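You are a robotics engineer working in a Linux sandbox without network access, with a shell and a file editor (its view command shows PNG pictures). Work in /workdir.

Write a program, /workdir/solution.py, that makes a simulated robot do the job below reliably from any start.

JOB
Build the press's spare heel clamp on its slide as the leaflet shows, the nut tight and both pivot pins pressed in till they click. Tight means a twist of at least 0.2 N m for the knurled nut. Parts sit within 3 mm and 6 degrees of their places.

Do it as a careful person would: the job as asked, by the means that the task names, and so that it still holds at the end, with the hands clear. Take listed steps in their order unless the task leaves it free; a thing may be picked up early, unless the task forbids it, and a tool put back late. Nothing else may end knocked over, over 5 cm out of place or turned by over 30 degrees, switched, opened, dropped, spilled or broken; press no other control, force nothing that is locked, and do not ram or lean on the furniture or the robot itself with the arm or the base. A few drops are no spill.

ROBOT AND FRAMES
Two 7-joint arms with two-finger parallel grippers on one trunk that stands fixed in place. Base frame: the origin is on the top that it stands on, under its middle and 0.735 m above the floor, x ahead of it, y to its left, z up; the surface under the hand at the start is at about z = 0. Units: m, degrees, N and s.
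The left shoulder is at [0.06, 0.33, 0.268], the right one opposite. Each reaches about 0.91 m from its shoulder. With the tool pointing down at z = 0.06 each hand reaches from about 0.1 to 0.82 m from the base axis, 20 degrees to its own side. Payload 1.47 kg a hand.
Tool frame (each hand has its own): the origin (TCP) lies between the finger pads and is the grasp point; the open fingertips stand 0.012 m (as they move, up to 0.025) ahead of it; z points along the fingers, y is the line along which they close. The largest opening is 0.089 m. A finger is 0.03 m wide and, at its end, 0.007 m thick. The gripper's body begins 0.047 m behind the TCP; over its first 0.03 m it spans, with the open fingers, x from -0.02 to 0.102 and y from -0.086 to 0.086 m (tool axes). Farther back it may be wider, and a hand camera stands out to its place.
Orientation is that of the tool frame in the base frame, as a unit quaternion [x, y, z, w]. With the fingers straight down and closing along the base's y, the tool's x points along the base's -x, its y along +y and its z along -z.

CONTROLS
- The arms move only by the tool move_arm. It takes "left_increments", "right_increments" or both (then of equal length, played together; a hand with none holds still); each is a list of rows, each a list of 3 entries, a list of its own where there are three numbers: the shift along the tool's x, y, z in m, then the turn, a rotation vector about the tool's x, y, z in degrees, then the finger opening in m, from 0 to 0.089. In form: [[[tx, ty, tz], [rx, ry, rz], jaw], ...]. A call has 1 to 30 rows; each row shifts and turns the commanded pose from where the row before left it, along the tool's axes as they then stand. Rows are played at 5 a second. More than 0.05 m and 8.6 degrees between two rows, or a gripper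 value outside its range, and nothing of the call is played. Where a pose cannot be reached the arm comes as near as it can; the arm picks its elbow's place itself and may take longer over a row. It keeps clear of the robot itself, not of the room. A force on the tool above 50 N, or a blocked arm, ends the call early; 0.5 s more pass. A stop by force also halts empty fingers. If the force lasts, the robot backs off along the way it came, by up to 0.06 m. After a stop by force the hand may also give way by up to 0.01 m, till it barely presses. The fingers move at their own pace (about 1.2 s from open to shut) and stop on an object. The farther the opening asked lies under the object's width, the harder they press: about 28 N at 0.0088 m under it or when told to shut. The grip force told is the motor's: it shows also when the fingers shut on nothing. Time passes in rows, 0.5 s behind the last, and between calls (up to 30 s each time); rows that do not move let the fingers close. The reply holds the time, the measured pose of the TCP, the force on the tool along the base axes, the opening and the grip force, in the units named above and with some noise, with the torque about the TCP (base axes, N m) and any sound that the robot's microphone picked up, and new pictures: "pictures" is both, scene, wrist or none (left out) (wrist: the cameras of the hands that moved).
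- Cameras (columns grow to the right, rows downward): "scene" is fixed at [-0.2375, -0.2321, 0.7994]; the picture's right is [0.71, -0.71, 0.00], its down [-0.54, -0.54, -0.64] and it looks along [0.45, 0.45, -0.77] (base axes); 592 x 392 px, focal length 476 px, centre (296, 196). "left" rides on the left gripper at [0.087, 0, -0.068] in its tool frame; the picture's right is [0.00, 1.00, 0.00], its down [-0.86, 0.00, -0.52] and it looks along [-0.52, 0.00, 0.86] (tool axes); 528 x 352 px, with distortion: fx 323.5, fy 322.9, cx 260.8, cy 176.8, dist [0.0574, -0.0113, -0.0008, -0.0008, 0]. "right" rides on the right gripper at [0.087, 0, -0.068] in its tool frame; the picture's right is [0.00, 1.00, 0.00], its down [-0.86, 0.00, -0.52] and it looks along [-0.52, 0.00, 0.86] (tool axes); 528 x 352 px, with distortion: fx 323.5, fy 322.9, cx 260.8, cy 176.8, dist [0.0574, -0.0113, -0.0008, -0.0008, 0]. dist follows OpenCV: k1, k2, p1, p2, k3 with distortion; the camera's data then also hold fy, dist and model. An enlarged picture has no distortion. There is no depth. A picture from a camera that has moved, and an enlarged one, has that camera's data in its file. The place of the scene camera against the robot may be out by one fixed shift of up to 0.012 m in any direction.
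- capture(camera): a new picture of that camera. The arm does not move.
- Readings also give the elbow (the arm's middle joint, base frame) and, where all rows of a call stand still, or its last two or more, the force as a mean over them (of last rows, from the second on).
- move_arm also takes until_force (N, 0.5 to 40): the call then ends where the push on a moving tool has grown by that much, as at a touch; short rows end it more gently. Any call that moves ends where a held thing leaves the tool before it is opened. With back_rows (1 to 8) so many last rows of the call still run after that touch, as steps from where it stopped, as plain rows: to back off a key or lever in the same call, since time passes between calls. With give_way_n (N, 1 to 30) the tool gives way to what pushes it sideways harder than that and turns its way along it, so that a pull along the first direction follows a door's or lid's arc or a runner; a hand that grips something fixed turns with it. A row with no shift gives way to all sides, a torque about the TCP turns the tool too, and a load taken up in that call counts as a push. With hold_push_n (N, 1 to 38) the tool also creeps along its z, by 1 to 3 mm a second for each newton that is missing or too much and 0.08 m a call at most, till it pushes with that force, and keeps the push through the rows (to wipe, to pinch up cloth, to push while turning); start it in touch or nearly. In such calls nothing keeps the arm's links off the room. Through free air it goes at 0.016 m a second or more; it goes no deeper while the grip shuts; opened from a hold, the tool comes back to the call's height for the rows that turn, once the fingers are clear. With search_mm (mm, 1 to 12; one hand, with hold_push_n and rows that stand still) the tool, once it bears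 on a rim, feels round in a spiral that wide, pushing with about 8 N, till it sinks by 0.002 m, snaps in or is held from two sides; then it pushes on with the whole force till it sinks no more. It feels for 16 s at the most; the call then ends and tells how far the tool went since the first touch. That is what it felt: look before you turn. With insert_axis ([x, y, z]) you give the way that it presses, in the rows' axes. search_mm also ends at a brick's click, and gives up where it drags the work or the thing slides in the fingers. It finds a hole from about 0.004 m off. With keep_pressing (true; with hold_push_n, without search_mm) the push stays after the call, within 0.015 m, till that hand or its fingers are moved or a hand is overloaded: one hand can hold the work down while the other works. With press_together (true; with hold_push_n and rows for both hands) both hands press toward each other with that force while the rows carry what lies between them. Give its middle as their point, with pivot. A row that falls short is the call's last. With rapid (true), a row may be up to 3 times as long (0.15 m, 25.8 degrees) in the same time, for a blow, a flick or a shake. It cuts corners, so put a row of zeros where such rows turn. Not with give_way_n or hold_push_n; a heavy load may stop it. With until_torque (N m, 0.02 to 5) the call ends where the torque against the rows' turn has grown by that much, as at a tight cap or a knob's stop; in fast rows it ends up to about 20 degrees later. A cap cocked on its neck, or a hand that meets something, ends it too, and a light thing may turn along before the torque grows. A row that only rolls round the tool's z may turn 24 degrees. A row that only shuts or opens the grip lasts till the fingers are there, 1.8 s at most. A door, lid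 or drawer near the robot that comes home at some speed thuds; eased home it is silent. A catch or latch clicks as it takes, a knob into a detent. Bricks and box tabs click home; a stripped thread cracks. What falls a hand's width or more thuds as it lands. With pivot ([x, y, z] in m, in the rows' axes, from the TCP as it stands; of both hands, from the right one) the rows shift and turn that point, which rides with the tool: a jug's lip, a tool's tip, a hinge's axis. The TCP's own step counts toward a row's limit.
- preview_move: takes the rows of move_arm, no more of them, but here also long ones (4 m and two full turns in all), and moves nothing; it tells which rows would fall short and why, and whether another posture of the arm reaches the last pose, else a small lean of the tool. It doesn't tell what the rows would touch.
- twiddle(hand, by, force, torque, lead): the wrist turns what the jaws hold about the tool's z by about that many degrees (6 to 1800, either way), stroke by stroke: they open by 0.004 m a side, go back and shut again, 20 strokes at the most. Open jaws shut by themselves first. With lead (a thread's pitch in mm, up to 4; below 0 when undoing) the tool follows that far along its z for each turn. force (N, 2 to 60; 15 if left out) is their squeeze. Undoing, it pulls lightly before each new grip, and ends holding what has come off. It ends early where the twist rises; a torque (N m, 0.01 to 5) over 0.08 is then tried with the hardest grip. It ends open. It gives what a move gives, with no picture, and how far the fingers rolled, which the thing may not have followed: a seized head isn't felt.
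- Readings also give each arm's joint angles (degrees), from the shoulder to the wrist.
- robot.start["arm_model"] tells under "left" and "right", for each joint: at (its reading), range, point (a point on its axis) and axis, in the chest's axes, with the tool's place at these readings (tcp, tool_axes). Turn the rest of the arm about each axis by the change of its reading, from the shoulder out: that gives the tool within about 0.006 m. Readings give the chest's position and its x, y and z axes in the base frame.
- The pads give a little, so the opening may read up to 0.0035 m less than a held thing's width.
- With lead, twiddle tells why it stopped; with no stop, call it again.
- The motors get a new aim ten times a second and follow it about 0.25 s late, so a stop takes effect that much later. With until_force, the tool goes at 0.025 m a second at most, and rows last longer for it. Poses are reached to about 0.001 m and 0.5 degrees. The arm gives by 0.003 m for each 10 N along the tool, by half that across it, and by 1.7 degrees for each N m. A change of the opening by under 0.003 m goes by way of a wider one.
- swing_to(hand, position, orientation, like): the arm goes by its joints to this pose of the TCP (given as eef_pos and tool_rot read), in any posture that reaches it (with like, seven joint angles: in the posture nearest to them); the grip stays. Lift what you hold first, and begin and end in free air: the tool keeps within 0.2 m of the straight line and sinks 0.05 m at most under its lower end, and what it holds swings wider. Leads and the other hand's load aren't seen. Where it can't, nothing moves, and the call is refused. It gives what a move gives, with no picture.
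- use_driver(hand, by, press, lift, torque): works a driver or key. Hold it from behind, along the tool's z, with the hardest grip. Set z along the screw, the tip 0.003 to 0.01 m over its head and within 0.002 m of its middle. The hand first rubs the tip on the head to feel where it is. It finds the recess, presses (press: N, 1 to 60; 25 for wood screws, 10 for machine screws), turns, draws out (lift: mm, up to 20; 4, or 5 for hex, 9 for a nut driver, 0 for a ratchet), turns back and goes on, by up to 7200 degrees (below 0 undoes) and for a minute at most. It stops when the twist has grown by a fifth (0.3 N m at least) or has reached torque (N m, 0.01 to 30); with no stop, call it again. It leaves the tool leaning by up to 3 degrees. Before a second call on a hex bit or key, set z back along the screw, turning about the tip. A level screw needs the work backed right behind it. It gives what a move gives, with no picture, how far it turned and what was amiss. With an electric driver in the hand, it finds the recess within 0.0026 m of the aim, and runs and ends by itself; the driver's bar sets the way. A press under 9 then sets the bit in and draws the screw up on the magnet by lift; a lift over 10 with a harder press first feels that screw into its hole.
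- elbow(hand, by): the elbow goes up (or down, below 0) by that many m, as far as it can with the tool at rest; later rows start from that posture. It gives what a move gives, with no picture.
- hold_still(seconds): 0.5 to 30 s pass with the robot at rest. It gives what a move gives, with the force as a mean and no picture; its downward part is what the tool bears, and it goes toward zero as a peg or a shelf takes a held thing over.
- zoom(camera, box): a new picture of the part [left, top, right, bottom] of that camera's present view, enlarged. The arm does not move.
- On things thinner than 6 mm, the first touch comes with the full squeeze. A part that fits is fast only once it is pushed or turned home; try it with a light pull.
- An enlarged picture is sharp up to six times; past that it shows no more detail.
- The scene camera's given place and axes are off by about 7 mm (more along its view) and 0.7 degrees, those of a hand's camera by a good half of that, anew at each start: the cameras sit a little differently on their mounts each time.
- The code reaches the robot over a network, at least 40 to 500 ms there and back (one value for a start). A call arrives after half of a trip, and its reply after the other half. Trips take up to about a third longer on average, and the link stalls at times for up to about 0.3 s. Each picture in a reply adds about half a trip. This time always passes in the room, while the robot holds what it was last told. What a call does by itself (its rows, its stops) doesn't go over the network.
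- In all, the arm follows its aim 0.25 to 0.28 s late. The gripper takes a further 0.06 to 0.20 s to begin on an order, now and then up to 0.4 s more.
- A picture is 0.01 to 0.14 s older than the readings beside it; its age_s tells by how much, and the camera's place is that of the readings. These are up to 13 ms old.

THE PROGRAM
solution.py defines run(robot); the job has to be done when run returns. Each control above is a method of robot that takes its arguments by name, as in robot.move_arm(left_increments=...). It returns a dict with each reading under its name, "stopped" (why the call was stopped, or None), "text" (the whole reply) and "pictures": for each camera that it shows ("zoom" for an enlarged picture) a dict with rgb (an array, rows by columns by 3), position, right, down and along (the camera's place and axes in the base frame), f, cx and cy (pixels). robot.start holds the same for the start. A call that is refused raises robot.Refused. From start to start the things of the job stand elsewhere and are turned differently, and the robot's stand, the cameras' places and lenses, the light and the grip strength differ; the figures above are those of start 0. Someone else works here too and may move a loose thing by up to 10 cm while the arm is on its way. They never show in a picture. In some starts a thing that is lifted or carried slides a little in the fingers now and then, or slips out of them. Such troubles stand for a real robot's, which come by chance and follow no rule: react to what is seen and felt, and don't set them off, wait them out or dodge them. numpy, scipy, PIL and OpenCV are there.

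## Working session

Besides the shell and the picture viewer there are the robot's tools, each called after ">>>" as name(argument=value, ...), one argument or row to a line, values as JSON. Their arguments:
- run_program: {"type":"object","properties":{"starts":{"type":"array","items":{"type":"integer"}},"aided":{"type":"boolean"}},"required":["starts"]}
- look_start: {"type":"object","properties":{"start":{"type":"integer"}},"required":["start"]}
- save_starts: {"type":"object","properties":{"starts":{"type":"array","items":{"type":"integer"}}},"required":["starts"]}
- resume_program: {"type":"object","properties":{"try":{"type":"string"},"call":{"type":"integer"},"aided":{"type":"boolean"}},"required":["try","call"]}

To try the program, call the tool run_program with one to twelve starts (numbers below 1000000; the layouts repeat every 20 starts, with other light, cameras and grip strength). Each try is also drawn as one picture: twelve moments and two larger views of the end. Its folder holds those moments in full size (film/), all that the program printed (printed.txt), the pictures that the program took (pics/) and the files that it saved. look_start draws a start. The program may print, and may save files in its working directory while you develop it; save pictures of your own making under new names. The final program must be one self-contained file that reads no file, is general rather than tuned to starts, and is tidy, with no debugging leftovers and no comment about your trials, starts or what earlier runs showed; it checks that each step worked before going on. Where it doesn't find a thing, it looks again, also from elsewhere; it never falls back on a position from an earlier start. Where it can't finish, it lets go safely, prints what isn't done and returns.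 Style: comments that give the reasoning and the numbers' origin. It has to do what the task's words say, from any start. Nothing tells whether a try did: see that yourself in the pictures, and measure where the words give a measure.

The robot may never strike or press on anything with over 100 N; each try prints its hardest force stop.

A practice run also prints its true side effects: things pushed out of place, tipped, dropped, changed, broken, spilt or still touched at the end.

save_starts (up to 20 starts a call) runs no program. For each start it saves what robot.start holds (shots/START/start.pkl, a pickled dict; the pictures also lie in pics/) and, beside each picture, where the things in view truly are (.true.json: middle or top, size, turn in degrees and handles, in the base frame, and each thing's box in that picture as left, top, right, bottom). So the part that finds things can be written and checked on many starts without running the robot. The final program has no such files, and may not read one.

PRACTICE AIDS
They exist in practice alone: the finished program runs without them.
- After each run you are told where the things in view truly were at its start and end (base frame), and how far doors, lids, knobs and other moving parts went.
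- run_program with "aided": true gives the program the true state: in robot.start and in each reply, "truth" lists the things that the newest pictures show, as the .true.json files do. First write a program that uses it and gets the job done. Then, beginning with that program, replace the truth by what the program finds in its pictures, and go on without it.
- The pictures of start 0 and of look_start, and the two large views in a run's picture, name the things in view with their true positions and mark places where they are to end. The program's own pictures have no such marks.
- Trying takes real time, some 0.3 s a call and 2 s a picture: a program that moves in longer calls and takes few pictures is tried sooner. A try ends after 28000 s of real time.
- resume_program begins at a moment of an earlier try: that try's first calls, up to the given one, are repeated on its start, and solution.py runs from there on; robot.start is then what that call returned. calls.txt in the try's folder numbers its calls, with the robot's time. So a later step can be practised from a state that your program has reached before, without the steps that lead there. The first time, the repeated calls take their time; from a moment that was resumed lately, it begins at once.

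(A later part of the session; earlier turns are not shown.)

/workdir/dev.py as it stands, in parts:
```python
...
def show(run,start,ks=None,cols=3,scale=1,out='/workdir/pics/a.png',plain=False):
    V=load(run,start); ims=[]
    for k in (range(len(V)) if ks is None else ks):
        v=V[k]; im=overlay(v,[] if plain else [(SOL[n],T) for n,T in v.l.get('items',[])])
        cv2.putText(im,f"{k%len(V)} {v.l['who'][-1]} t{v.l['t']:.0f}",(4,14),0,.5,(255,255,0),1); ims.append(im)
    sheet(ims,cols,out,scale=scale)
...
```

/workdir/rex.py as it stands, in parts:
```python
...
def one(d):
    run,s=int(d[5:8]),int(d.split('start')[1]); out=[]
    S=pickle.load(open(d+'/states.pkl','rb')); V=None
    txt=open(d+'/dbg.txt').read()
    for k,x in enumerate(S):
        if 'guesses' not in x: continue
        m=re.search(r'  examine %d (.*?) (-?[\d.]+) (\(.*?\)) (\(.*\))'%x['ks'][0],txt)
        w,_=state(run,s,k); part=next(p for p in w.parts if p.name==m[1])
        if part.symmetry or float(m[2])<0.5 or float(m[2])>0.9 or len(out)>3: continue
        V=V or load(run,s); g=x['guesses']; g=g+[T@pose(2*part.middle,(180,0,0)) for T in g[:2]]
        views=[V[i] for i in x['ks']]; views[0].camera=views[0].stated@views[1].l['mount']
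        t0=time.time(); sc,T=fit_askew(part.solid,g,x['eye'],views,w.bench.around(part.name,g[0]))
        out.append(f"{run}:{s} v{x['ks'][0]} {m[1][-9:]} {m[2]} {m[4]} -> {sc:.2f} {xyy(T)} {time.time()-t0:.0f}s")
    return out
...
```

```bash
cd /workdir && python3 -c "
from dev import *
show(41,142,[11,12,13,14,15,16])" && cat src/f_parts.py && cat src/c_models.py
```

```text
# ---------------------------------------------------------------- the leaflet's steps

@dataclasses.dataclass(eq=False)
class Grasp:
    tips: np.ndarray  # the tool's frame, moved to the fingertips, in the part's frame
    width: float      # between the shut jaws
    cost: float
    short: float = 0  # the fingers keep the part this far above its seat; it slides the rest of the way
    drags: bool = False  # for sliding the part, not for lifting it
    presses: bool = False  # the open fingertips only bear on the part's top
    taker: "Grasp" = None  # for a part that lies on its back: how the other hand takes it over

    @property
    def tool(self):
        return self.tips @ flat(z=-fingertip(self.width))


@dataclasses.dataclass(eq=False)
class Part:
    name: str
    solid: Solid
    colour: str
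    seat: np.ndarray  # its pose on the slide
    symmetry: int     # the turn about its z that leaves it the same; 0 for round parts
    depth: float      # how far above its seat it first meets its stud, boss or hole
    grasps: list
    spare_grasps: list = ()  # good for moving it about, not for seating it
    truing: list = ()  # grasps for bringing it to the middle of its play
    falls: float = 2.5  # from this height it drops onto its seat by itself
    proud: float = 0  # how far above its seat it rests till it is screwed or pressed down
    wide_berth: tuple = (0, 0, 0)  # sideways offset on the way down, to pass the band's wall
    last_seen: np.ndarray = None   # where to begin the search for it after a setback

    @property
    def is_pin(self):
        return self.solid in (LAST_PIN, PIVOT_PIN)

    @property
    def proof(self):
        """The share of its edges that a picture must bear out. Glints on bright steel hide many of them."""
        return 0.52 if self.colour == "steel" else 0.62

    @property
    def upright(self):
        return turned(flat(), self.symmetry) if self.symmetry else [flat(z=-self.solid.bounds[0][2])]

    @property
    def lies(self):
        """The ways in which it may come to rest after a fall, each at every heading."""
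        if self.symmetry:
            rolls = (90,) if self.solid is TIE_BAR else (90, -90, 180)
            return [self.upright] + [turned(tumbled(self.solid, roll)) for roll in rolls]
        on_head = [[overturned(self.solid)]] if self.solid in (NUT, PIVOT_PIN) else []
        return [self.upright] + on_head + [turned(on_side(self.solid), step=12)]

    @property
    def middle(self):
        return np.mean(self.solid.bounds, axis=0)

    def offset(self, a, b):
        """The least move that takes the part from pose a to one that looks like pose b."""
        return max((b @ flat(yaw=spin) @ inv(a) for spin in range(0, 360, self.symmetry or 1)), key=np.trace)

    def is_near(self, a, b, distance, angle):
        move, middle = self.offset(a, b), carry(a, self.middle)
        return norm(carry(move, middle) - middle) < distance and norm(turn_of(move)) < angle

    def box(self, T, margin):
        low, high = self.solid.bounds
        return carry(T, list(itertools.product(*zip(low - (margin, margin, 0), high + (margin, margin, 0)))))


def on_side(solid):
    """A round part lying on its widest rim, its top toward -x."""
    return pose((0, 0, solid.bounds[1][0]), (0, -90, 0))


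def overturned(solid):
    return pose((0, 0, solid.bounds[1][2]), (180, 0, 0))


def tumbled(solid, roll):
    """A flat part rolled about its length by about that much, at rest on the face of its hull nearest to its middle."""
    rolled = pose(turn=(roll, 0, 0))
    outline, z0, z1 = solid.prisms[0][:3]
    moments = cv2.moments(outline.astype(np.float32))
    middle = rolled @ (moments["m10"] / moments["m00"], moments["m01"] / moments["m00"], (z0 + z1) / 2, 1)
    planes = ConvexHull(carry(rolled, solid.points)).equations
    *normal, offset = max(planes[planes[:, 2] < -0.95], key=lambda plane: plane @ middle)
    return pose((0, 0, -offset), np.degrees(np.cross(normal, (0, 0, -1)))) @ rolled


def toppling(solid, roll):
    """A flat part on its edge, leant by 40 toward its underside. From 27 on, all of them fall over when let go."""
    T = pose(turn=(-np.copysign(40, roll), 0, 0)) @ tumbled(solid, roll)
    return flat(z=-carry(T, solid.points)[:, 2].min()) @ T


def from_above(at, yaw, width, lowest, pitch_cost, cost=0.0):
    """Grasps with the pads' middle line through `at` and the fingers' lowest corner at the height `lowest`.

    They are upright or pitched: a pitched tool gets closer to the arm's own base."""
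    grasps = []
    for pitch in (0, -10, 10, -20, 20):
        lean = np.radians(abs(pitch))
        beyond = (at[2] - lowest - 14.5 * np.sin(lean)) / np.cos(lean)  # 14.5: half a fingertip, less its rounding
        tips = downward(*at, yaw) @ pose(turn=(0, pitch, 0)) @ flat(z=beyond)
        grasps.append(Grasp(tips, width, cost + pitch_cost * abs(pitch) / 10))
    return grasps


def from_aslant(x, z, width, short):
    """For a round part on its side: taken 60 off the vertical with the camera on top, it is seated 30 off it."""
    return [Grasp(downward(x, 0, z) @ pose(turn=(0, -30, 0)), width, 10, short)]


def tipping_over(solid, x, z, width):
    """For a round part that stands upside down: it is laid on its side first, from 6 above the bench."""
    return [dataclasses.replace(g, tips=overturned(solid) @ g.tips) for g in from_aslant(x, z, width, 6)]


def fallen_grasps(solid, sideways, endways):
    """From above, on a round part on its side: (z on its axis, width) across it, (z, width, lowest) along it."""
    radius = solid.bounds[1][0]
    grasps = [g for (z, width), yaw in itertools.product(sideways, (0, 180))
              for g in from_above((-z, 0, radius), yaw, width, 3, 1.0)]
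    grasps += [g for (z, width, lowest), aside, yaw in itertools.product(endways, (0, -9, 9), (90, -90))
               for g in from_above((-z, aside, lowest + 5), yaw, width, lowest, 1.0, 1 + abs(aside) / 9)[:1]]
    return [Grasp(inv(on_side(solid)) @ grasp.tips, grasp.width, grasp.cost) for grasp in grasps]


def edge_grasps(solid, *spots):
    """From above, across the thickness of a flat part that stands on either edge, at these x."""
    thickness, grasps = solid.prisms[0][2], []
    for roll, x, yaw in itertools.product((90, -90), spots, (0, 180)):
        lie = tumbled(solid, roll)
        top = carry(lie, solid.points[abs(solid.points[:, 0] - x) < 3])[:, 2].max()
        at = (*carry(lie, (x, 0, thickness / 2))[:2], top - 6)
        grasps += [Grasp(inv(lie) @ g.tips, thickness, g.cost + abs(x - spots[0]) / 20, short=3)
                   for g in from_above(at, yaw, thickness, top - 12, 1.0)]
    return grasps


def dragging(grasps):
    return [dataclasses.replace(grasp, drags=True) for grasp in grasps]


def on_top(solid, *spots):
    """For a flat part that lies close along something: the fingertips, 30 apart, press on it to slide it clear."""
    top = solid.prisms[0][2]
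    return [Grasp(downward(x, y, top, yaw), 30 - GAPE, 4 + abs(x - spots[0]) / 20 + abs(y) / 12,
                  drags=True, presses=True)
            for x, y, yaw in itertools.product(spots, (0, -12, 12), (-90, 90))]


def from_below(solid, first, second):
    """Either list of grasps mirrored onto a flat part's underside, with an upright one of the other list as taker."""
    mirror = flat(z=solid.prisms[0][2]) @ np.diag([1, 1, -1, 1])
    return [Grasp(mirror @ g.tips @ np.diag([1, -1, 1, 1]), g.width, g.cost, taker=taker)
            for givers, takers in ((first, second), (second, first)) for g, taker in itertools.product(givers, takers)
            if tilt_of(taker.tips) > 179 and g.tips[:3, 0] @ taker.tips[:3, 0] > 0]


def clamp_parts():
    """The parts in the leaflet's order, steps 2 to 8."""
    def arm(name, colour, side):
        def along(*spots):  # (x, y, slant of the line midway between the flanks, width)
            return [g for (x, y, slant, width), yaw in itertools.product(spots, (0, 180))
                    for g in from_above((x, y * side, 7), yaw + slant * side, width, 2.2, 1.0, abs(x - 30) / 20)]

        # The flanks taper, so the pads pinch with their rear edges, and the arm droops unless these lie by its centre
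        # of mass (x = 13.5). Pads that are pitched far begin to touch it 8 further ahead.
        grasps = [g for g in along((30, -1.8, -3.8, 24.2)) if tilt_of(g.tips) > 165] + along((22, -1.1, -4.5, 26))
        solid = make_arm(side)
        spare = along((4, 0.6, -2, 28)) + edge_grasps(solid, 14, -15, 45)
        spare += from_below(solid, along((-7, 0.7, 0, 28)), along((30, -1.8, -3.8, 24.2)))
        tail = dragging(along((50, -3, -3.7, 22.3), (68, -4.1, -3.7, 21), (85, -5.2, -3.7, 19.7)))
        spare += dragging(along((-22, -0.5, 3.6, 27.5))) + tail + on_top(solid, 14, 45, -15)
        return Part(name, solid, colour, flat(20, 68 * side, 18), 360, 11, grasps, spare, tail, falls=7,
                    wide_berth=(0, 4 * side, 0))

    def pivot_pin(name, side):
        grasps = from_above((0, 0, 9), 0, 17.8, 1, 2.0) + from_aslant(4.6, -2.8, 17.8, 11)
        spare = fallen_grasps(PIVOT_PIN, [(8, 17.8), (0, 17.8), (16, 17.8), (-16, 8)], [(-4, 40, 3)])
        spare += tipping_over(PIVOT_PIN, 0, 25, 8)
        return Part(name, PIVOT_PIN, "black", flat(20, 68 * side, 30), 0, 24, grasps, spare, proud=3)

    # The band is held by its wall: round the bend, where the inner pad rests on its two edges, or by a leg.
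    band = [g for way, yaw in itertools.product((0, -30, 30, -55, 55), (-90, 90))
            for g in from_above((*arc(-61, 0, 34, way, way, 1)[0], 29), way + yaw, 14, 18, 1.0, abs(way) / 100)]
    legs = [[g for yaw in (0, 180) for g in from_above((-77, 36.4 * side, 29), yaw - 1.6 * side, 9.3, 18, 1.0, 1.0)]
            for side in (-1, 1)]
    by_leg, fallen_band = legs[0] + legs[1], edge_grasps(BAND, -65, -85) + from_below(BAND, *legs)
    # The bar is held off its middle where the nut would be in the fingers' way.
    bar = [g for x in (0, -24, 24) for yaw in (0, 180) for g in from_above((x, 0, 6), yaw, 19.8, 2.2, 1.2, abs(x) / 60)]
    fallen_bar = edge_grasps(TIE_BAR, 0, -30, 30) + on_top(TIE_BAR, 0, -30, 30)
    nut = from_above((0, 0, 11), 0, 27.3, 4, 1.5) + from_aslant(0, 8, 27.3, 0)
    last_pin = from_above((0, 0, 29), 0, 10, 14.5, 0.6) + from_aslant(0, -1, 27.8, 9)
    fallen_nut = fallen_grasps(NUT, [(11, 27.3)], [(9, 18, 8), (9, 18, 18.5)]) + tipping_over(NUT, -4, 9, 27.3)
    ring = from_above((0, 0, 7), 0, 35.6, 2.2, 1.0) + from_aslant(-3, 7, 35.6, 3)
    fallen_ring = fallen_grasps(RING, [(6, 35.6)], [(6, 12, 20)])
    fallen_pin = fallen_grasps(LAST_PIN, [(6, 27.8), (-3, 27.8), (15, 27.8), (29, 10), (-16, 9.8)], [(6, 12, 20.5)])
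    return [
        Part("height ring", RING, "brass", flat(0, 0, 18), 0, 8, ring, fallen_ring),
        Part("last pin", LAST_PIN, "steel", flat(0, 0, 30), 0, 20, last_pin, fallen_pin),
        Part("heel band", BAND, "orange", flat(71, 0, 18), 360, 26, band + by_leg, fallen_band, by_leg),
        Part("knurled nut", NUT, "brass", flat(71, 0, 28), 0, 16, nut, fallen_nut, proud=8),
        arm("red arm", "red", 1),
        arm("green arm", "green", -1),
        pivot_pin("red arm's pivot pin", 1),
        pivot_pin("green arm's pivot pin", -1),
        Part("tie bar", TIE_BAR, "brass", flat(108, 0, 30, 90), 180, 15, bar, fallen_bar, dragging(bar)),
    ]
# All sizes below were measured on the parts with the hand cameras.

def make_slide():
    """Origin: on the bench, on the axis of the boss; x points to the threaded stud."""
    slide = Solid(4).prism(rounded(-62, 128, -98, 98, 10), 0, 18)
    slide.body(0, 0, [(10, 18), (10, 26)]).bore(0, 0, 5.1, 2, 26)
    slide.body(71, 0, [(3.85, 18), (3.85, 42), (3, 44)], faint=[1])
    for side in (-1, 1):
        slide.bore(20, side * 68, 4.25, 2, 18)
        slide.body(-14, side * 66, [(4, 18), (4, 25.5), (1.9, 28.7)], faint=[1])
        slide.prism([(56, side * 18.6), (88, side * 18.6), (88, side * 22.6), (56, side * 22.6)], 18, 25)
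        for x in (-52.2, 117.8):
            slide.body(x, side * 88, [(3.8, 18), (3.8, 20.7)], faint=[0])
    return slide


def make_band():
    """Origin: under the hole in the tab; the open end points to -x."""
    wall = np.vstack([[(-113, -41)], arc(-61, 0, 41, -90, 90, 37), [(-113, 41), (-113, 34.1)],
                      arc(-61, 0, 31.1, 90, -90, 37), [(-113, -34.1)]])
    return Solid(2).prism(wall, 0, 36).prism(rounded(-27, 16.8, -15.8, 15.8, 4), 0, 10).bore(0, 0, 4.8, -1, 10)


def make_arm(side):
    """Origin: under the pivot hole. The green arm (side -1) mirrors the red one."""
    outline = np.array([(-62, -25.7), (-60, -2), (-46, 10), (0, 15), (16, 11), (94, 3), (99, -2), (99, -10),
                        (94, -15), (16, -13), (-38, -14), (-44, -25.7)]) * (1, side)
    arm = Solid(2).prism(outline, 0, 12).bore(0, 0, 4.5, -1, 12).bore(-34, -2 * side, 4.65, -1, 12)
    return arm.body(88, -6 * side, [(4, 12), (4, 23.5), (1.7, 26.7)], faint=[1])


def make_leaflet_grid():
    """The lines between the leaflet's pictures, on its sloping face."""
    def on_face(y, up):
        return -97 + 0.443 * up, y, 0.895 * up

    grid = Solid(6)
    for up in (5, 98, 183):
        grid.printed(on_face(-203, up), on_face(203, up))
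    for y, up in ((-203, 5), (-101, 98), (0, 5), (101, 98), (203, 5)):
        grid.printed(on_face(y, up), on_face(y, 183))
    return grid


SLIDE = make_slide()
BAND = make_band()
RING = Solid(1.5).body(0, 0, [(17.95, 0), (17.95, 12)]).bore(0, 0, 10.5, -1, 12)
NUT = Solid(1.2).body(0, 0, [(8, 0), (8, 5.99), (13.6, 6), (13.6, 16.3), (12.25, 18)], faint=[1])
NUT.bore(0, 0, 4.4, -1, 18).bore(0, 0, 4.4, -1, 0)  # both rims: it may fall upside down
TIE_BAR = Solid(2).prism(rounded(-74, 74, -10, 10, 9.99), 0, 10).bore(62, 0, 4.9, -1, 10).bore(-62, 0, 4.9, -1, 10)
# A pin's origin lies under its collar.
LAST_PIN = Solid(1.2).body(0, 0, [(2.7, -24), (4.9, -21.5), (4.9, -0.01), (13.2, 0), (13.9, 0.8), (13.9, 11.2),
                                  (13.2, 12), (5, 12.01), (5, 41.2), (2.8, 44.3)], faint=[1, 2, 3, 6, 8])
PIVOT_PIN = Solid(1).body(0, 0, [(2.2, -24), (4, -21), (4, -0.01), (9, 0), (9, 2), (7.4, 2.01), (7.4, 12.7),
                                 (9, 12.71), (9, 15.2), (8.5, 16)], faint=[1, 2, 5, 6, 8])
PIN_BLOCK = Solid(3).prism(rounded(-75, 75, -22, 22, 4), 0, 28)
BLOCK_TOP = 28

# What the hands must keep off. The leaflet is a wedge on its side: x runs from its front to its back.
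LEAFLET = Solid(50).prism([(-97, 0), (97, 0), (48, 265), (34, 265)], -210, 210)
LEAFLET_UPRIGHT = pose(turn=(90, 0, 0))
LEAFLET_GRID = make_leaflet_grid()
TRUNK = Solid(50).prism(rounded(-115, 68, -28, 28, 5), 70, 115).body(0, 0, [(48, 0), (48, 75), (21, 76), (21, 400)])
ARM_COLUMN = Solid(50).body(0, 0, [(65, 0), (65, 12), (48, 13), (48, 200)])
# To the touch, an arm's base reaches further ahead than it looks; this body covers that with a margin of 5.
ARM_BASE = Solid(50).body(18.5, 0, [(67, 0), (67, 88), (55, 89), (55, 200)])
SHOULDER = {"left": np.array([60, 330, 268.0]), "right": np.array([60, -330, 268.0])}


def fingertip(width):
    """How far the fingertips stand ahead of the TCP: they swing on links as the jaws move."""
    return np.interp(width, [0, 20, 36, 60, 75, 89], [24.4, 25.2, 24.6, 21.3, 17.6, 12.5])


def hand_boxes(width):
    """The gripper as boxes (x0, x1, y0, y1, z0, z1) in the tool frame, the fingers first."""
    tip, half = fingertip(width), width / 2
    finger = [(-15, 15, half, half + 7.3, tip - 42, tip),             # pad plate
              (-7.5, 7.5, half + 7, half + 13.5, tip - 42, tip - 11),  # bar on its back
              (-14, 14, half + 3, half + 18, -47, tip - 40)]           # knuckle
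    link = [(-7, 7, half + 18, half + 32, -60, tip - 48), (-7, 7, half + 32, min(half + 55, 86), -75, tip - 57)]
    pairs = [box for x0, x1, y0, y1, z0, z1 in finger + link
             for box in ((x0, x1, y0, y1, z0, z1), (x0, x1, -y1, -y0, z0, z1))]
    return pairs + [(-30, 30, -54, 54, -90, -45), (-50, 50, -54, 54, -190, -90), (60, 110, -16, 16, -110, -62)]
```

View /workdir/pics/a.png

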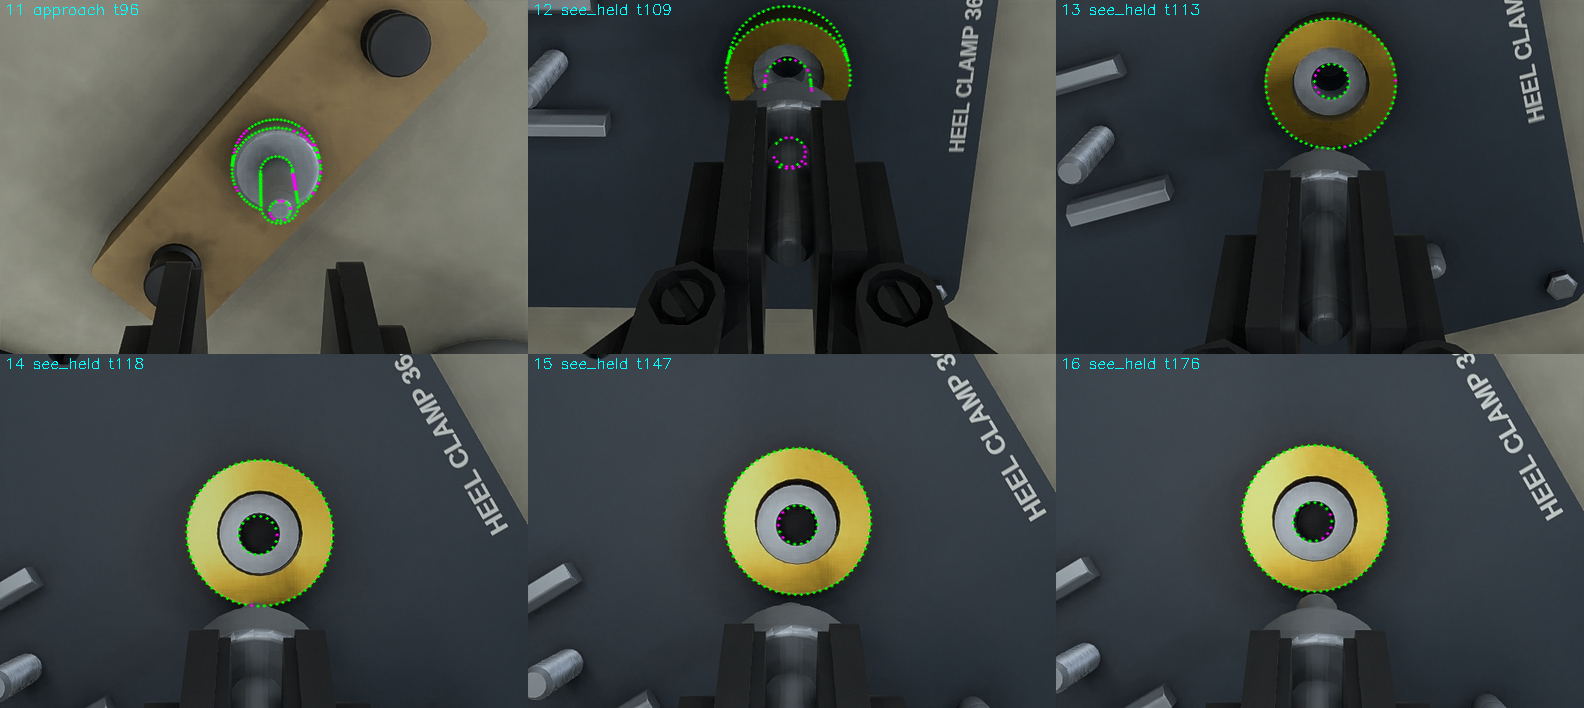

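```bash
cd /workdir && cat src/d_vision.py; for f in runs/0[2-4]*/dbg.txt; do awk -v f=$f '/^==/{p=$0} /held first/{a=$3; getline; print f, p, "first",a,$0}' $f; done | sed 's/runs\///; s/\/dbg.txt//' | cut -c1-170 | tail -80
```

```text
# ---------------------------------------------------------------- seeing

# Hue range (degrees), saturation range and brightness range (bench = 1) once the bench is balanced to BENCH_TINT.
BENCH_TINT = np.array([1.0, 0.93, 0.79], np.float32)
COLOURS = {
    "red": [((-25, 11), (0.36, 1), (0.12, 9))],
    "orange": [((10, 33), (0.62, 1), (0.12, 9))],
    "brass": [((29, 75), (0.48, 1), (0.2, 9)),
              ((35, 90), (0.25, 1), (1.15, 9)), ((0, 360), (0, 1), (1.33, 9))],  # where it glints
    "wood": [((20, 44), (0.36, 0.8), (0.25, 9))],
    "green": [((85, 175), (0.25, 1), (0.08, 9))],
    "slate": [((170, 280), (0.04, 0.6), (0.12, 0.95)), ((0, 360), (0, 0.1), (0.12, 0.6))],
    "black": [((0, 360), (0, 1), (0, 0.48))],
    "steel": [((0, 360), (0, 0.12), (0.3, 9))],
}


class View:
    """One undistorted picture with its camera; for a hand camera also the tool's pose and the fingers' mask."""

    def __init__(self, picture, mount_error=None, tool=None, width=None):
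        self.rgb = np.ascontiguousarray(picture["rgb"])
        self.size = np.array(self.rgb.shape[1::-1])
        self.f, self.centre = picture["f"], np.array([picture["cx"], picture["cy"]])
        self.stated = pose(1000 * np.array(picture["position"]))
        axes = np.c_[picture["right"], picture["down"], picture["along"]]
        self.stated[:3, :3] = Rotation.from_matrix(axes).as_matrix()
        self.calibrated = mount_error is not None
        self.camera = self.stated @ mount_error if self.calibrated else self.stated
        self.tool = tool
        self.tones = 16 * np.sqrt(self.rgb.astype(np.float32) + 4)  # the root lifts edges between dark faces
        self.fingers = np.zeros(self.rgb.shape[:2], np.uint8)
        for x0, x1, y0, y1, z0, z1 in [] if tool is None else hand_boxes(width)[:6]:
            corners = list(itertools.product((x0 - 1, x1 + 1), (y0 - 0.7, y1 + 0.7), (z0, z1 + 1)))
            cv2.fillConvexPoly(self.fingers, cv2.convexHull(self.project(carry(tool, corners)).astype(np.int32)), 1)
        self._hsv = None

    @property
    def eye(self):
        return self.camera[:3, 3]

    def project(self, points, camera=None):
        camera = self.camera if camera is None else camera
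        local = (np.asarray(points, float) - camera[:3, 3]) @ camera[:3, :3]
        return local[..., :2] / np.maximum(local[..., 2:], 1) * self.f + self.centre

    def on_level(self, pixel, z):
        """Where the pixel's ray meets the height z (far off if it does not point down)."""
        ray = self.camera[:3, :3] @ np.r_[(np.asarray(pixel) - self.centre) / self.f, 1]
        return self.eye + ray * (z - self.eye[2]) / min(ray[2], -0.01)

    def scale(self, point):
        """Pixels per mm at a point."""
        return self.f / max((point - self.eye) @ self.camera[:3, 2], 1)

    def shows(self, pixels):
        cell = np.clip(pixels, 0, self.size - 1).astype(int)
        return ((pixels > 2) & (pixels < self.size - 2)).all(-1) & (self.fingers[cell[..., 1], cell[..., 0]] == 0)

    def mask(self, colour):
        if self._hsv is None:
            smooth = cv2.GaussianBlur(self.rgb, (0, 0), 0.8).astype(np.float32)
            h, s, v = cv2.split(cv2.cvtColor(smooth, cv2.COLOR_RGB2HSV))
            bench = (h > 15) & (h < 90) & (s > 0.08) & (s < 0.42) & (v > 60)
            tint = np.median(smooth[bench], axis=0) if bench.mean() > 0.05 else 160 * BENCH_TINT
            self._hsv = cv2.cvtColor(smooth * (BENCH_TINT / tint), cv2.COLOR_RGB2HSV)
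        h, s, v = cv2.split(self._hsv)
        return (self.fingers == 0) & np.any([((h - h0) % 360 <= h1 - h0) & (s >= s0) & (s <= s1) & (v >= v0) & (v <= v1)
                                             for (h0, h1), (s0, s1), (v0, v1) in COLOURS[colour]], axis=0)

    def nearest_edges(self, pixels, normals, reach):
        """Offset along each normal to the likeliest edge within reach (pixels), and that edge's contrast."""
        steps = np.arange(-np.ceil(reach) - 2, np.ceil(reach) + 2.1, 0.5)
        line = pixels[:, None] + normals[:, None] * steps[:, None] - 0.5
        aside = 1.2 * normals[:, None, ::-1] * (1, -1)
        profile = sum(cv2.remap(self.tones, (line + k * aside).astype(np.float32), None, cv2.INTER_LINEAR,
                                borderMode=cv2.BORDER_REPLICATE) for k in (-1, 0, 1)) / 3
        contrast, steps = norm(profile[:, 4:] - profile[:, :-4]), steps[3:-3]
        before, here, after = contrast[:, :-2], contrast[:, 1:-1], contrast[:, 2:]
        peaks = here * ((here > before) & (here >= after) & (here > EDGE_CONTRAST))
        best = np.arange(len(pixels)), (np.sqrt(peaks) * np.exp(-(steps / reach) ** 2)).argmax(1)
        bend = np.minimum(before[best] - 2 * here[best] + after[best], -1e-6)
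        return steps[best[1]] + np.clip(0.25 * (before[best] - after[best]) / bend, -0.5, 0.5), peaks[best]


EDGE_CONTRAST = 8  # about three times the cameras' grain on the scale of View.tones
# How far a fit may stray from its first guess: shifts along, then turns about the axes of the frame it works in.
ON_BENCH = (50, 50, 0.05, 0.05, 0.05, 30)
ON_BENCH_ROUGHLY = (50, 50, 1.5, 0.3, 0.3, 30)  # takes up the error of a camera that is not calibrated
ANY_WAY = (20, 20, 20, 20, 20, 20)
IN_JAWS = (3, 0.5, 3, 0.5, 5, 3)


def match_edges(solid, T, view, reach, others=()):
    """The solid's edge points in sight, their pixels and normals, and the picture's edges next to them."""
    points, tangents = solid.edges(carry(inv(T), view.eye))
    world = carry(T, points)
    keep = view.shows(view.project(world))
    for other, place in others:
        keep[keep] = ~other.hides(carry(inv(place), world[keep]), carry(inv(place), view.eye))
    if keep.sum() < 8:
        return None
    points, pixels = points[keep], view.project(world[keep])
    normals = unit(view.project(carry(T, points + 0.1 * tangents[keep])) - pixels)[:, ::-1] * (1, -1)
    scale = view.scale(world[keep].mean(0))
    offsets, contrast = view.nearest_edges(pixels, normals, max(2, reach * scale))
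    return SimpleNamespace(points=points, pixels=pixels, normals=normals, offsets=offsets, contrast=contrast,
                           scale=scale, view=view, share=keep.mean())


def support(solid, T, view, others=(), pixels=0.8):
    """The share of the solid's visible edges that the picture bears out."""
    found = match_edges(solid, T, view, 0.6, others)
    if found is None:
        return 0.0
    close = (found.contrast > 0) & (np.abs(found.offsets) < max(pixels, 0.35 * found.scale))
    return close.mean() * min(1, found.share / 0.3)


def fit(solid, T, views, reaches, freedom=ON_BENCH, axes=None, others=(), mount=False, anchor=None):
    """Moves the pose T till the solid's edges lie on those of the pictures (robust Gauss-Newton).

    The steps are taken in the frame `axes`, and `freedom` counts from `anchor`. With `mount`, the camera's place on
    the hand is fitted as well and the views are updated."""
    anchor = T if anchor is None else anchor
    axes = pose(carry(anchor, solid.points.mean(0))) if axes is None else axes
    first, cameras = inv(axes) @ anchor, [view.camera for view in views]
    stiffness = 1 / np.array(tuple(freedom) + (MOUNT_FREEDOM if mount else ())) ** 2
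    start = inv(axes) @ T @ inv(first)
    state = np.r_[start[:3, 3], turn_of(start), np.zeros(len(stiffness) - 6)]

    def placed(x):
        return axes @ pose(x[:3], x[3:6]) @ first

    def camera_of(x, k):
        return cameras[k] @ pose(x[6:9], x[9:]) if mount else cameras[k]

    for reach in reaches:
        rows, misses, weights = [], [], []
        for k, view in enumerate(views):
            found = match_edges(solid, placed(state), view, reach, others)
            if found is None:
                continue
            moved = [view.project(carry(placed(x), found.points), camera_of(x, k))
                     for x in state + 0.01 * np.eye(len(state))]
            rows.append(((np.array(moved) - found.pixels) * found.normals).sum(2).T / (0.01 * found.scale))
            misses.append(found.offsets / found.scale)
            weights.append(np.minimum(found.contrast / 40, 1))
        if not rows:
            break
        rows, misses, weights = np.vstack(rows), np.concatenate(misses), np.concatenate(weights)
        step = np.zeros(len(state))
        for spread in reach * np.linspace(1, 0.3, 5):
            # Neighbouring samples err alike, so each counts as no better than about half the reach.
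            w = weights / (1 + ((misses - rows @ step) / spread) ** 2) ** 2 / (0.5 * reach) ** 2
            step = np.linalg.solve(rows.T @ (rows * w[:, None]) + np.diag(stiffness),
                                   rows.T @ (w * misses) - stiffness * state)
        state += step
        for k, view in enumerate(views):
            view.camera = camera_of(state, k)
    return placed(state)


MOUNT_FREEDOM = (4, 4, 4, 0.5, 0.5, 0.5)  # the stated error of a hand camera


def best_first(scored):
    return sorted(scored, key=lambda entry: -entry[0])


def cheapest_first(priced):
    return sorted(priced, key=lambda entry: entry[0])


def refine(solid, T, view, freedom=ON_BENCH, axes=None, others=()):
    """The best (support, pose) of several fits begun round T: a single fit may catch on a neighbouring edge."""
    up, side = view.camera[:3, 1], view.camera[:3, 0]
    if freedom[2] < 1:
        up = unit(up * (1, 1, 0))
    rough = fit(solid, T, [view], (3, 2, 1.5, 1), freedom, axes, others)
    starts = [T, rough] + [pose(nudge * way) @ rough for nudge in (-1.3, 1.3) for way in (up, side)]
    fits = [fit(solid, start, [view], (0.9, 0.6, 0.45), freedom, axes, others, anchor=T) for start in starts]
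    return best_first((support(solid, T, view, others), T) for T in fits)[0]


def silhouette(pieces, T, view, shrink):
    """The pieces drawn at the pose T in a picture shrunk by that factor, and the drawing's corner in it."""
    pixels = view.project(carry(T, np.vstack([corners for corners, _ in pieces]))) * shrink
    corner = np.floor(pixels.min(0)).astype(int) - 4
    drawing = np.zeros(np.minimum(np.ceil(pixels.max(0)).astype(int) + 4 - corner, 600)[::-1], np.uint8)
    ends = np.cumsum([len(corners) for corners, _ in pieces])
    for polygon, (_, convex) in zip(np.split(((pixels - corner - 0.5) * 8).astype(np.int32), ends), pieces):
        cv2.fillPoly(drawing, [cv2.convexHull(polygon) if convex else polygon], 1, shift=3)
    return drawing.astype(np.float32), corner


def find(solid, colour, lies, view, near=None, within=np.inf, others=()):
    """Places where the picture shows the solid, best first, as (score, pose).

    `lies` are its possible attitudes on the bench. Their silhouettes are slid over each patch of the solid's
    colour; the best matches are then fitted to the edges, and the score joins colour and edges."""
    middle = (solid.points.min(0) + solid.points.max(0)) / 2
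    length = np.ptp(solid.points, axis=0).max()
    height = carry(lies[0], middle)[2]
    scale = view.scale(view.on_level(view.size / 2, height) if near is None else np.r_[near[:2], height])
    shrink = min(1, 70 / (length * scale))
    span = length * scale * shrink
    coloured = cv2.resize(np.float32(view.mask(colour)), None, fx=shrink, fy=shrink, interpolation=cv2.INTER_AREA)
    hidden = cv2.resize(np.float32(view.fingers), coloured.shape[::-1], interpolation=cv2.INTER_AREA)
    pad, slack = 700, int(0.4 * span) + 2
    padded = np.pad(coloured + 0.3 * hidden, pad, constant_values=0.3)  # what is out of sight may be either
    density = cv2.GaussianBlur(coloured, (0, 0), max(1, span / 5), borderType=cv2.BORDER_CONSTANT)
    apart = np.ones((2 * int(span / 4) + 3,) * 2, np.uint8)
    rows, columns = np.nonzero((density == cv2.dilate(density, apart)) & (density > 0.08))
    seeds = [view.on_level((np.array([columns[k], rows[k]]) + 0.5) / shrink, height)
             for k in np.argsort(-density[rows, columns])[:100]]
    seeds = [s for s in seeds if norm(s[:2]) < 1100 and (near is None or norm(s[:2] - near[:2]) < within + length / 2)]
    pieces = solid.patches()

    def slid(T):
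        drawing, corner = silhouette(pieces, T, view, shrink)
        left, top = np.clip(corner + pad - slack, 0, None)
        window = padded[top:top + drawing.shape[0] + 2 * slack, left:left + drawing.shape[1] + 2 * slack]
        if window.shape != (drawing.shape[0] + 2 * slack, drawing.shape[1] + 2 * slack):
            return 0, T
        rim = cv2.dilate(drawing, np.ones((7, 7))) - drawing
        likeness = cv2.matchTemplate(window, drawing / max(drawing.sum(), 1) - rim / max(rim.sum(), 1), cv2.TM_CCORR)
        _, best, _, shift = cv2.minMaxLoc(likeness)
        centre = carry(T, middle)
        moved = view.on_level(view.project(centre) + (np.array(shift) - slack) / shrink, centre[2])
        return best, pose(moved - centre) @ T

    guesses = best_first(slid(flat(*(seed - carry(lie, middle))[:2]) @ lie) for seed in seeds[:16] for lie in lies)
    guesses = best_first(slid(slid(T)[1]) for _, T in guesses[:40])  # from near by, a shift changes the silhouette
    reaches = np.array([5, 4, 3, 2, 1.2, 0.8]) * (1 if length > 100 else 0.6)
    tried, results = [], []
    for likeness, T in guesses:
        if likeness < max(0.3, 0.6 * guesses[0][0]) or len(tried) == 8:
            break
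        if all(norm(turn_of(inv(T) @ old)) > 25 or norm(carry(T, middle) - carry(old, middle)) > length / 4
               for old in tried):
            tried.append(T)
            T = fit(solid, T, [view], reaches, ON_BENCH if view.calibrated else ON_BENCH_ROUGHLY, others=others)
            results.append((0.75 * support(solid, T, view, others) + 0.25 * likeness, T))
    return best_first(results)


def turned(lie, period=360, step=8):
    """One attitude at every heading."""
    return [flat(yaw=yaw) @ lie for yaw in np.arange(0, period, step)]


def fit_askew(solid, guesses, eye, views, others):
    """The best (support, pose) of fits begun at the guesses, also nearer to the eye or further, level or leaning."""
    lean = min(25, 1600 / np.ptp(solid.points, axis=0).max())  # about what a step of 28 under one end gives
    turns = lean * np.array([(0, 0, 0), (1, 0, 0), (-1, 0, 0), (0, 1, 0), (0, -1, 0)])
    fits = []
    for rise, turn, T in itertools.product((0, 9, -9, 18, -18, 28), turns, guesses):
        middle = carry(T, np.mean(solid.bounds, axis=0))
        if middle[2] + rise > 0:
            start = pose(middle + rise * (eye - middle) / (eye - middle)[2], turn) @ pose(-middle) @ T
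            fitted = fit(solid, start, views, (6, 5, 4, 3, 2, 1.5, 1, 0.7), ANY_WAY, others=others)
            sunk = max(0, -2 - carry(fitted, solid.points)[:, 2].min())  # into the bench
            fits.append((np.mean([support(solid, fitted, view, others) for view in views]) - sunk / 15, fitted))
            if fits[-1][0] > 0.85:
                break
    return best_first(fits)[0]
026_start15 == last pin 81.4 first 0.69   held 12 0.72 [0.6 0.  0.2] [ 0.3 -0.1  0.8] 9.4
026_start7 == last pin 89.3 first 0.73   held 12 0.73 [-1.2 -1.1  1.4] [-0.5  1.6  0.5] 10.1
026_start7 == heel band 117.1 first 0.29   held 15 0.86 [ 1.2 -0.3  7.6] [ 0.4  0.1 -0.4] 14.1
028_start11 == red arm 390.2 first 0.32   held 30 0.87 [-1.2 -0.8  0.3] [ 0.1  8.5 -1. ] 23.1
028_start11 == red arm 390.2 first 0.23   held 31 0.57 [-0.  -0.  -1.3] [-0.  22.8 -0.9] 23.1
028_start16 == red arm's pivot pin 482.6 first 0.34   held 32 0.91 [-0.3 -0.3 10. ] [-0.1 -1.4 -0.1] 17.5
028_start17 == heel band 116.1 first 0.3   held 15 0.95 [ 0.4  0.6 10.8] [-0.2  0.1 -0.7] 14.0
028_start2 == knurled nut 160.4 first 0.63   held 23 0.74 [-0.8 -0.5  3.8] [ 0.2 -2.9  0.5] 27.4
028_start6 == red arm 468.6 first 0.35   held 23 0.92 [-12.   -0.2  -0.4] [-0.9  9.3 -1.5] 21.6
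028_start6 == red arm 468.6 first 0.35   held 38 0.87 [-14.1  -0.7   0.4] [-0.5 10.3 -2. ] 21.1
028_start6 == red arm 468.6 first 0.2   held 43 0.32 [-11.1  -1.    6.4] [-0.4 26.7  2.1] 40.4
031_start31 == heel band 112.9 first 0.5   held 25 0.98 [-0.  -1.7  2.5] [-0.3 -8.3 -1.3] 14.3
032_start31 == red arm 24.2 first 0.6   held 28 0.64 [-1.3 -0.  -0.2] [-0.5  0.  -0.8] 23.2
032_start31 == red arm 24.2 first 0.7   held 29 0.72 [-0.5  0.1  1.3] [-0.3 -0.3  0.5] 23.2
032_start31 == red arm 24.2 first 0.7   held 30 0.74 [ 0.5  0.6 -1.4] [-0.3  0.6  0.3] 23.2
032_start31 == red arm 24.2 first 0.73   held 32 0.75 [ 0.3 -0.3 -0.2] [-0.4  0.1  0.1] 23.2
033_start42 == tie bar 616.6 first 0.73   held 40 0.97 [-9.4  0.2 -0. ] [ 0.1 -0.2  0. ] 20.0
033_start47 == last pin 105.8 first 0.75   held 19 0.75 [ 1.1 -0.2 -1.1] [-0.  -1.2 -0. ] 9.7
033_start54 == heel band 122.0 first 0.2   held 17 0.97 [-0.5 -0.3 11.9] [-0.3 -0.2 -0.5] 14.1
035_start54 == knurled nut 197.1 first 0.68   held 28 0.68 [-0.8  0.   3.8] [-0.   1.8  0.4] 27.4
035_start54 == knurled nut 197.1 first 0.69   held 32 0.69 [ 2.4  0.3 -3.4] [ 0.2 -2.8 -1.1] 27.5
036_start63 == green arm's pivot pin 528.6 first 0.59   held 46 0.98 [ 1.6 -0.4  0.7] [  2.8 -10.   11.1] 17.3
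036_start70 == last pin 104.6 first 0.64   held 12 0.89 [0.8 0.4 4.9] [-0.2 -0.9 -0.1] 9.8
036_start70 == red arm 445.0 first 0.32   held 29 0.88 [-0.2  0.2  0.1] [0.6 8.6 0. ] 23.5
039_start126 == heel band 106.0 first 0.2   held 15 0.37 [16.1 -1.3  7.7] [ 0.2 14.1 -3. ] 9.4
039_start127 == heel band 96.2 first 0.31   held 15 0.95 [ 0.5  0.4 12.7] [1.5 0.6 0.6] 14.0
040_start109 == tie bar 807.4 first 0.75   held 80 1.0 [5.5 0.2 0.4] [ 0.   0.6 -0.3] 19.9
040_start137 == last pin 75.6 first 0.74   held 12 0.75 [0.6 0.3 1. ] [ 0.1 -1.3 -0.3] 9.5
041_start142 == last pin 92.1 first 0.7   held 12 0.82 [16.5 -0.8  6.3] [ 0.4 -2.5 -1.2] 9.6
041_start142 == last pin 92.1 first 0.27   held 13 0.93 [16.9  1.4  5.4] [ -1.1 -17.2   0.6] 9.6
041_start77 == heel band 127.9 first 0.3   held 15 0.98 [ 1.2 -0.7  6. ] [-0.4 -0.2  0.3] 13.8
041_start96 == green arm's pivot pin 513.0 first 0.62   held 48 0.88 [-0.9 -0.5  0.2] [-0.1 -4.5  0.6] 17.5
```

```bash
cd /workdir && cat why.py; python3 why.py 41 142:6 2>&1 | tail -40 | cut -c1-220
```

```text
from dev import *
Hand.reaches=lambda s,g:True
Workplace.take_turn=Workplace.raise_elbow=lambda s,h:None
def why(run,s,k=None,n=3):
    S=pickle.load(open(f'runs/{run:03d}_start{s}/states.pkl','rb'))
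    if k is None: k=next(i for i,x in enumerate(S) if len(x)==4)
    name=[x['step'] for x in S[:k+1] if 'step' in x][-1]
    w,d=state(run,s,k); part=next(p for p in w.parts if p.name==name); w.set_slide(w.slide)
    w.bench.things[name]=(part.solid,settled(part.solid,w.place_of(part)))
    print('##',s,k,name,xyy(w.place_of(part)),round(tilt_of(w.place_of(part))),'slide frame',xyy(inv(w.slide)@w.place_of(part)),[(h.side,h.parked,h.polar(h.aim).round()[:4],h.joints.round()) for h in w.hands])
    for h in w.hands:
        rows=[]
        for i,g in enumerate([*part.grasps,*part.spare_grasps]):
            a=w.tool_poses(h,part,w.place_of(part),g.tool,g.width+LET_GO); b=w.tool_poses(h,part,flat(z=g.short)@w.seat_of(part),g.tool,g.width+LET_GO) if g in part.grasps else []
            rows.append((i,a,b,g))
        print(h.side,'picks',[i for i,a,b,g in rows if a],'puts',[i for i,a,b,g in rows if b])
        ch=cheapest_first((x[0]+y[0]+g.cost,i,x[1],y[1]) for i,a,b,g in rows for x in a[:4] for y in b[:3])
        for c,i,pick,put in ch[:n]:
            q,T,res=h.joints,h.aim,[]
            for above,below in ((pick@BACKED_OFF,pick),(w.hover(part,put),put)):
                way,q=w.route(h,q,T,above,False)
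                if way is None: res.append('no route'); break
                res.append('ok' if w.follow(h,q,h.sweep(above,below),False,gripper=False) is not None else 'no descent'); T=above
            print('  ',round(c,1),i,h.polar(pick).round(),h.polar(put).round(),res)
    t0=time.time()
    try: w.plan(part)
    except Setback as e: print('  ',e)
    print('  time',round(time.time()-t0,1))
    return w,part
if __name__=='__main__':
    for s in sys.argv[2:]: why(int(sys.argv[1]),*map(int,s.split(':')),n=2)
Traceback (most recent call last):
  File "/workdir/why.py", line 31, in <module>
    for s in sys.argv[2:]: why(int(sys.argv[1]),*map(int,s.split(':')),n=2)
                           ~~~^^^^^^^^^^^^^^^^^^^^^^^^^^^^^^^^^^^^^^^^^^^^^
  File "/workdir/why.py", line 9, in why
    w.bench.things[name]=(part.solid,settled(part.solid,w.place_of(part)))
                                     ~~~~~~~^^^^^^^^^^^^^^^^^^^^^^^^^^^^^
  File "/workdir/src/h_finder.py", line 3, in settled
    T = resting(T, flat(z=T[2, 3])) if tilt_of(T) < 3 else T
                                       ~~~~~~~^^^
  File "/workdir/src/a_geom.py", line 63, in tilt_of
    return np.degrees(np.arccos(np.clip(T[2, 2], -1, 1)))
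                                        ~^^^^^^
TypeError: 'NoneType' object is not subscriptable
```

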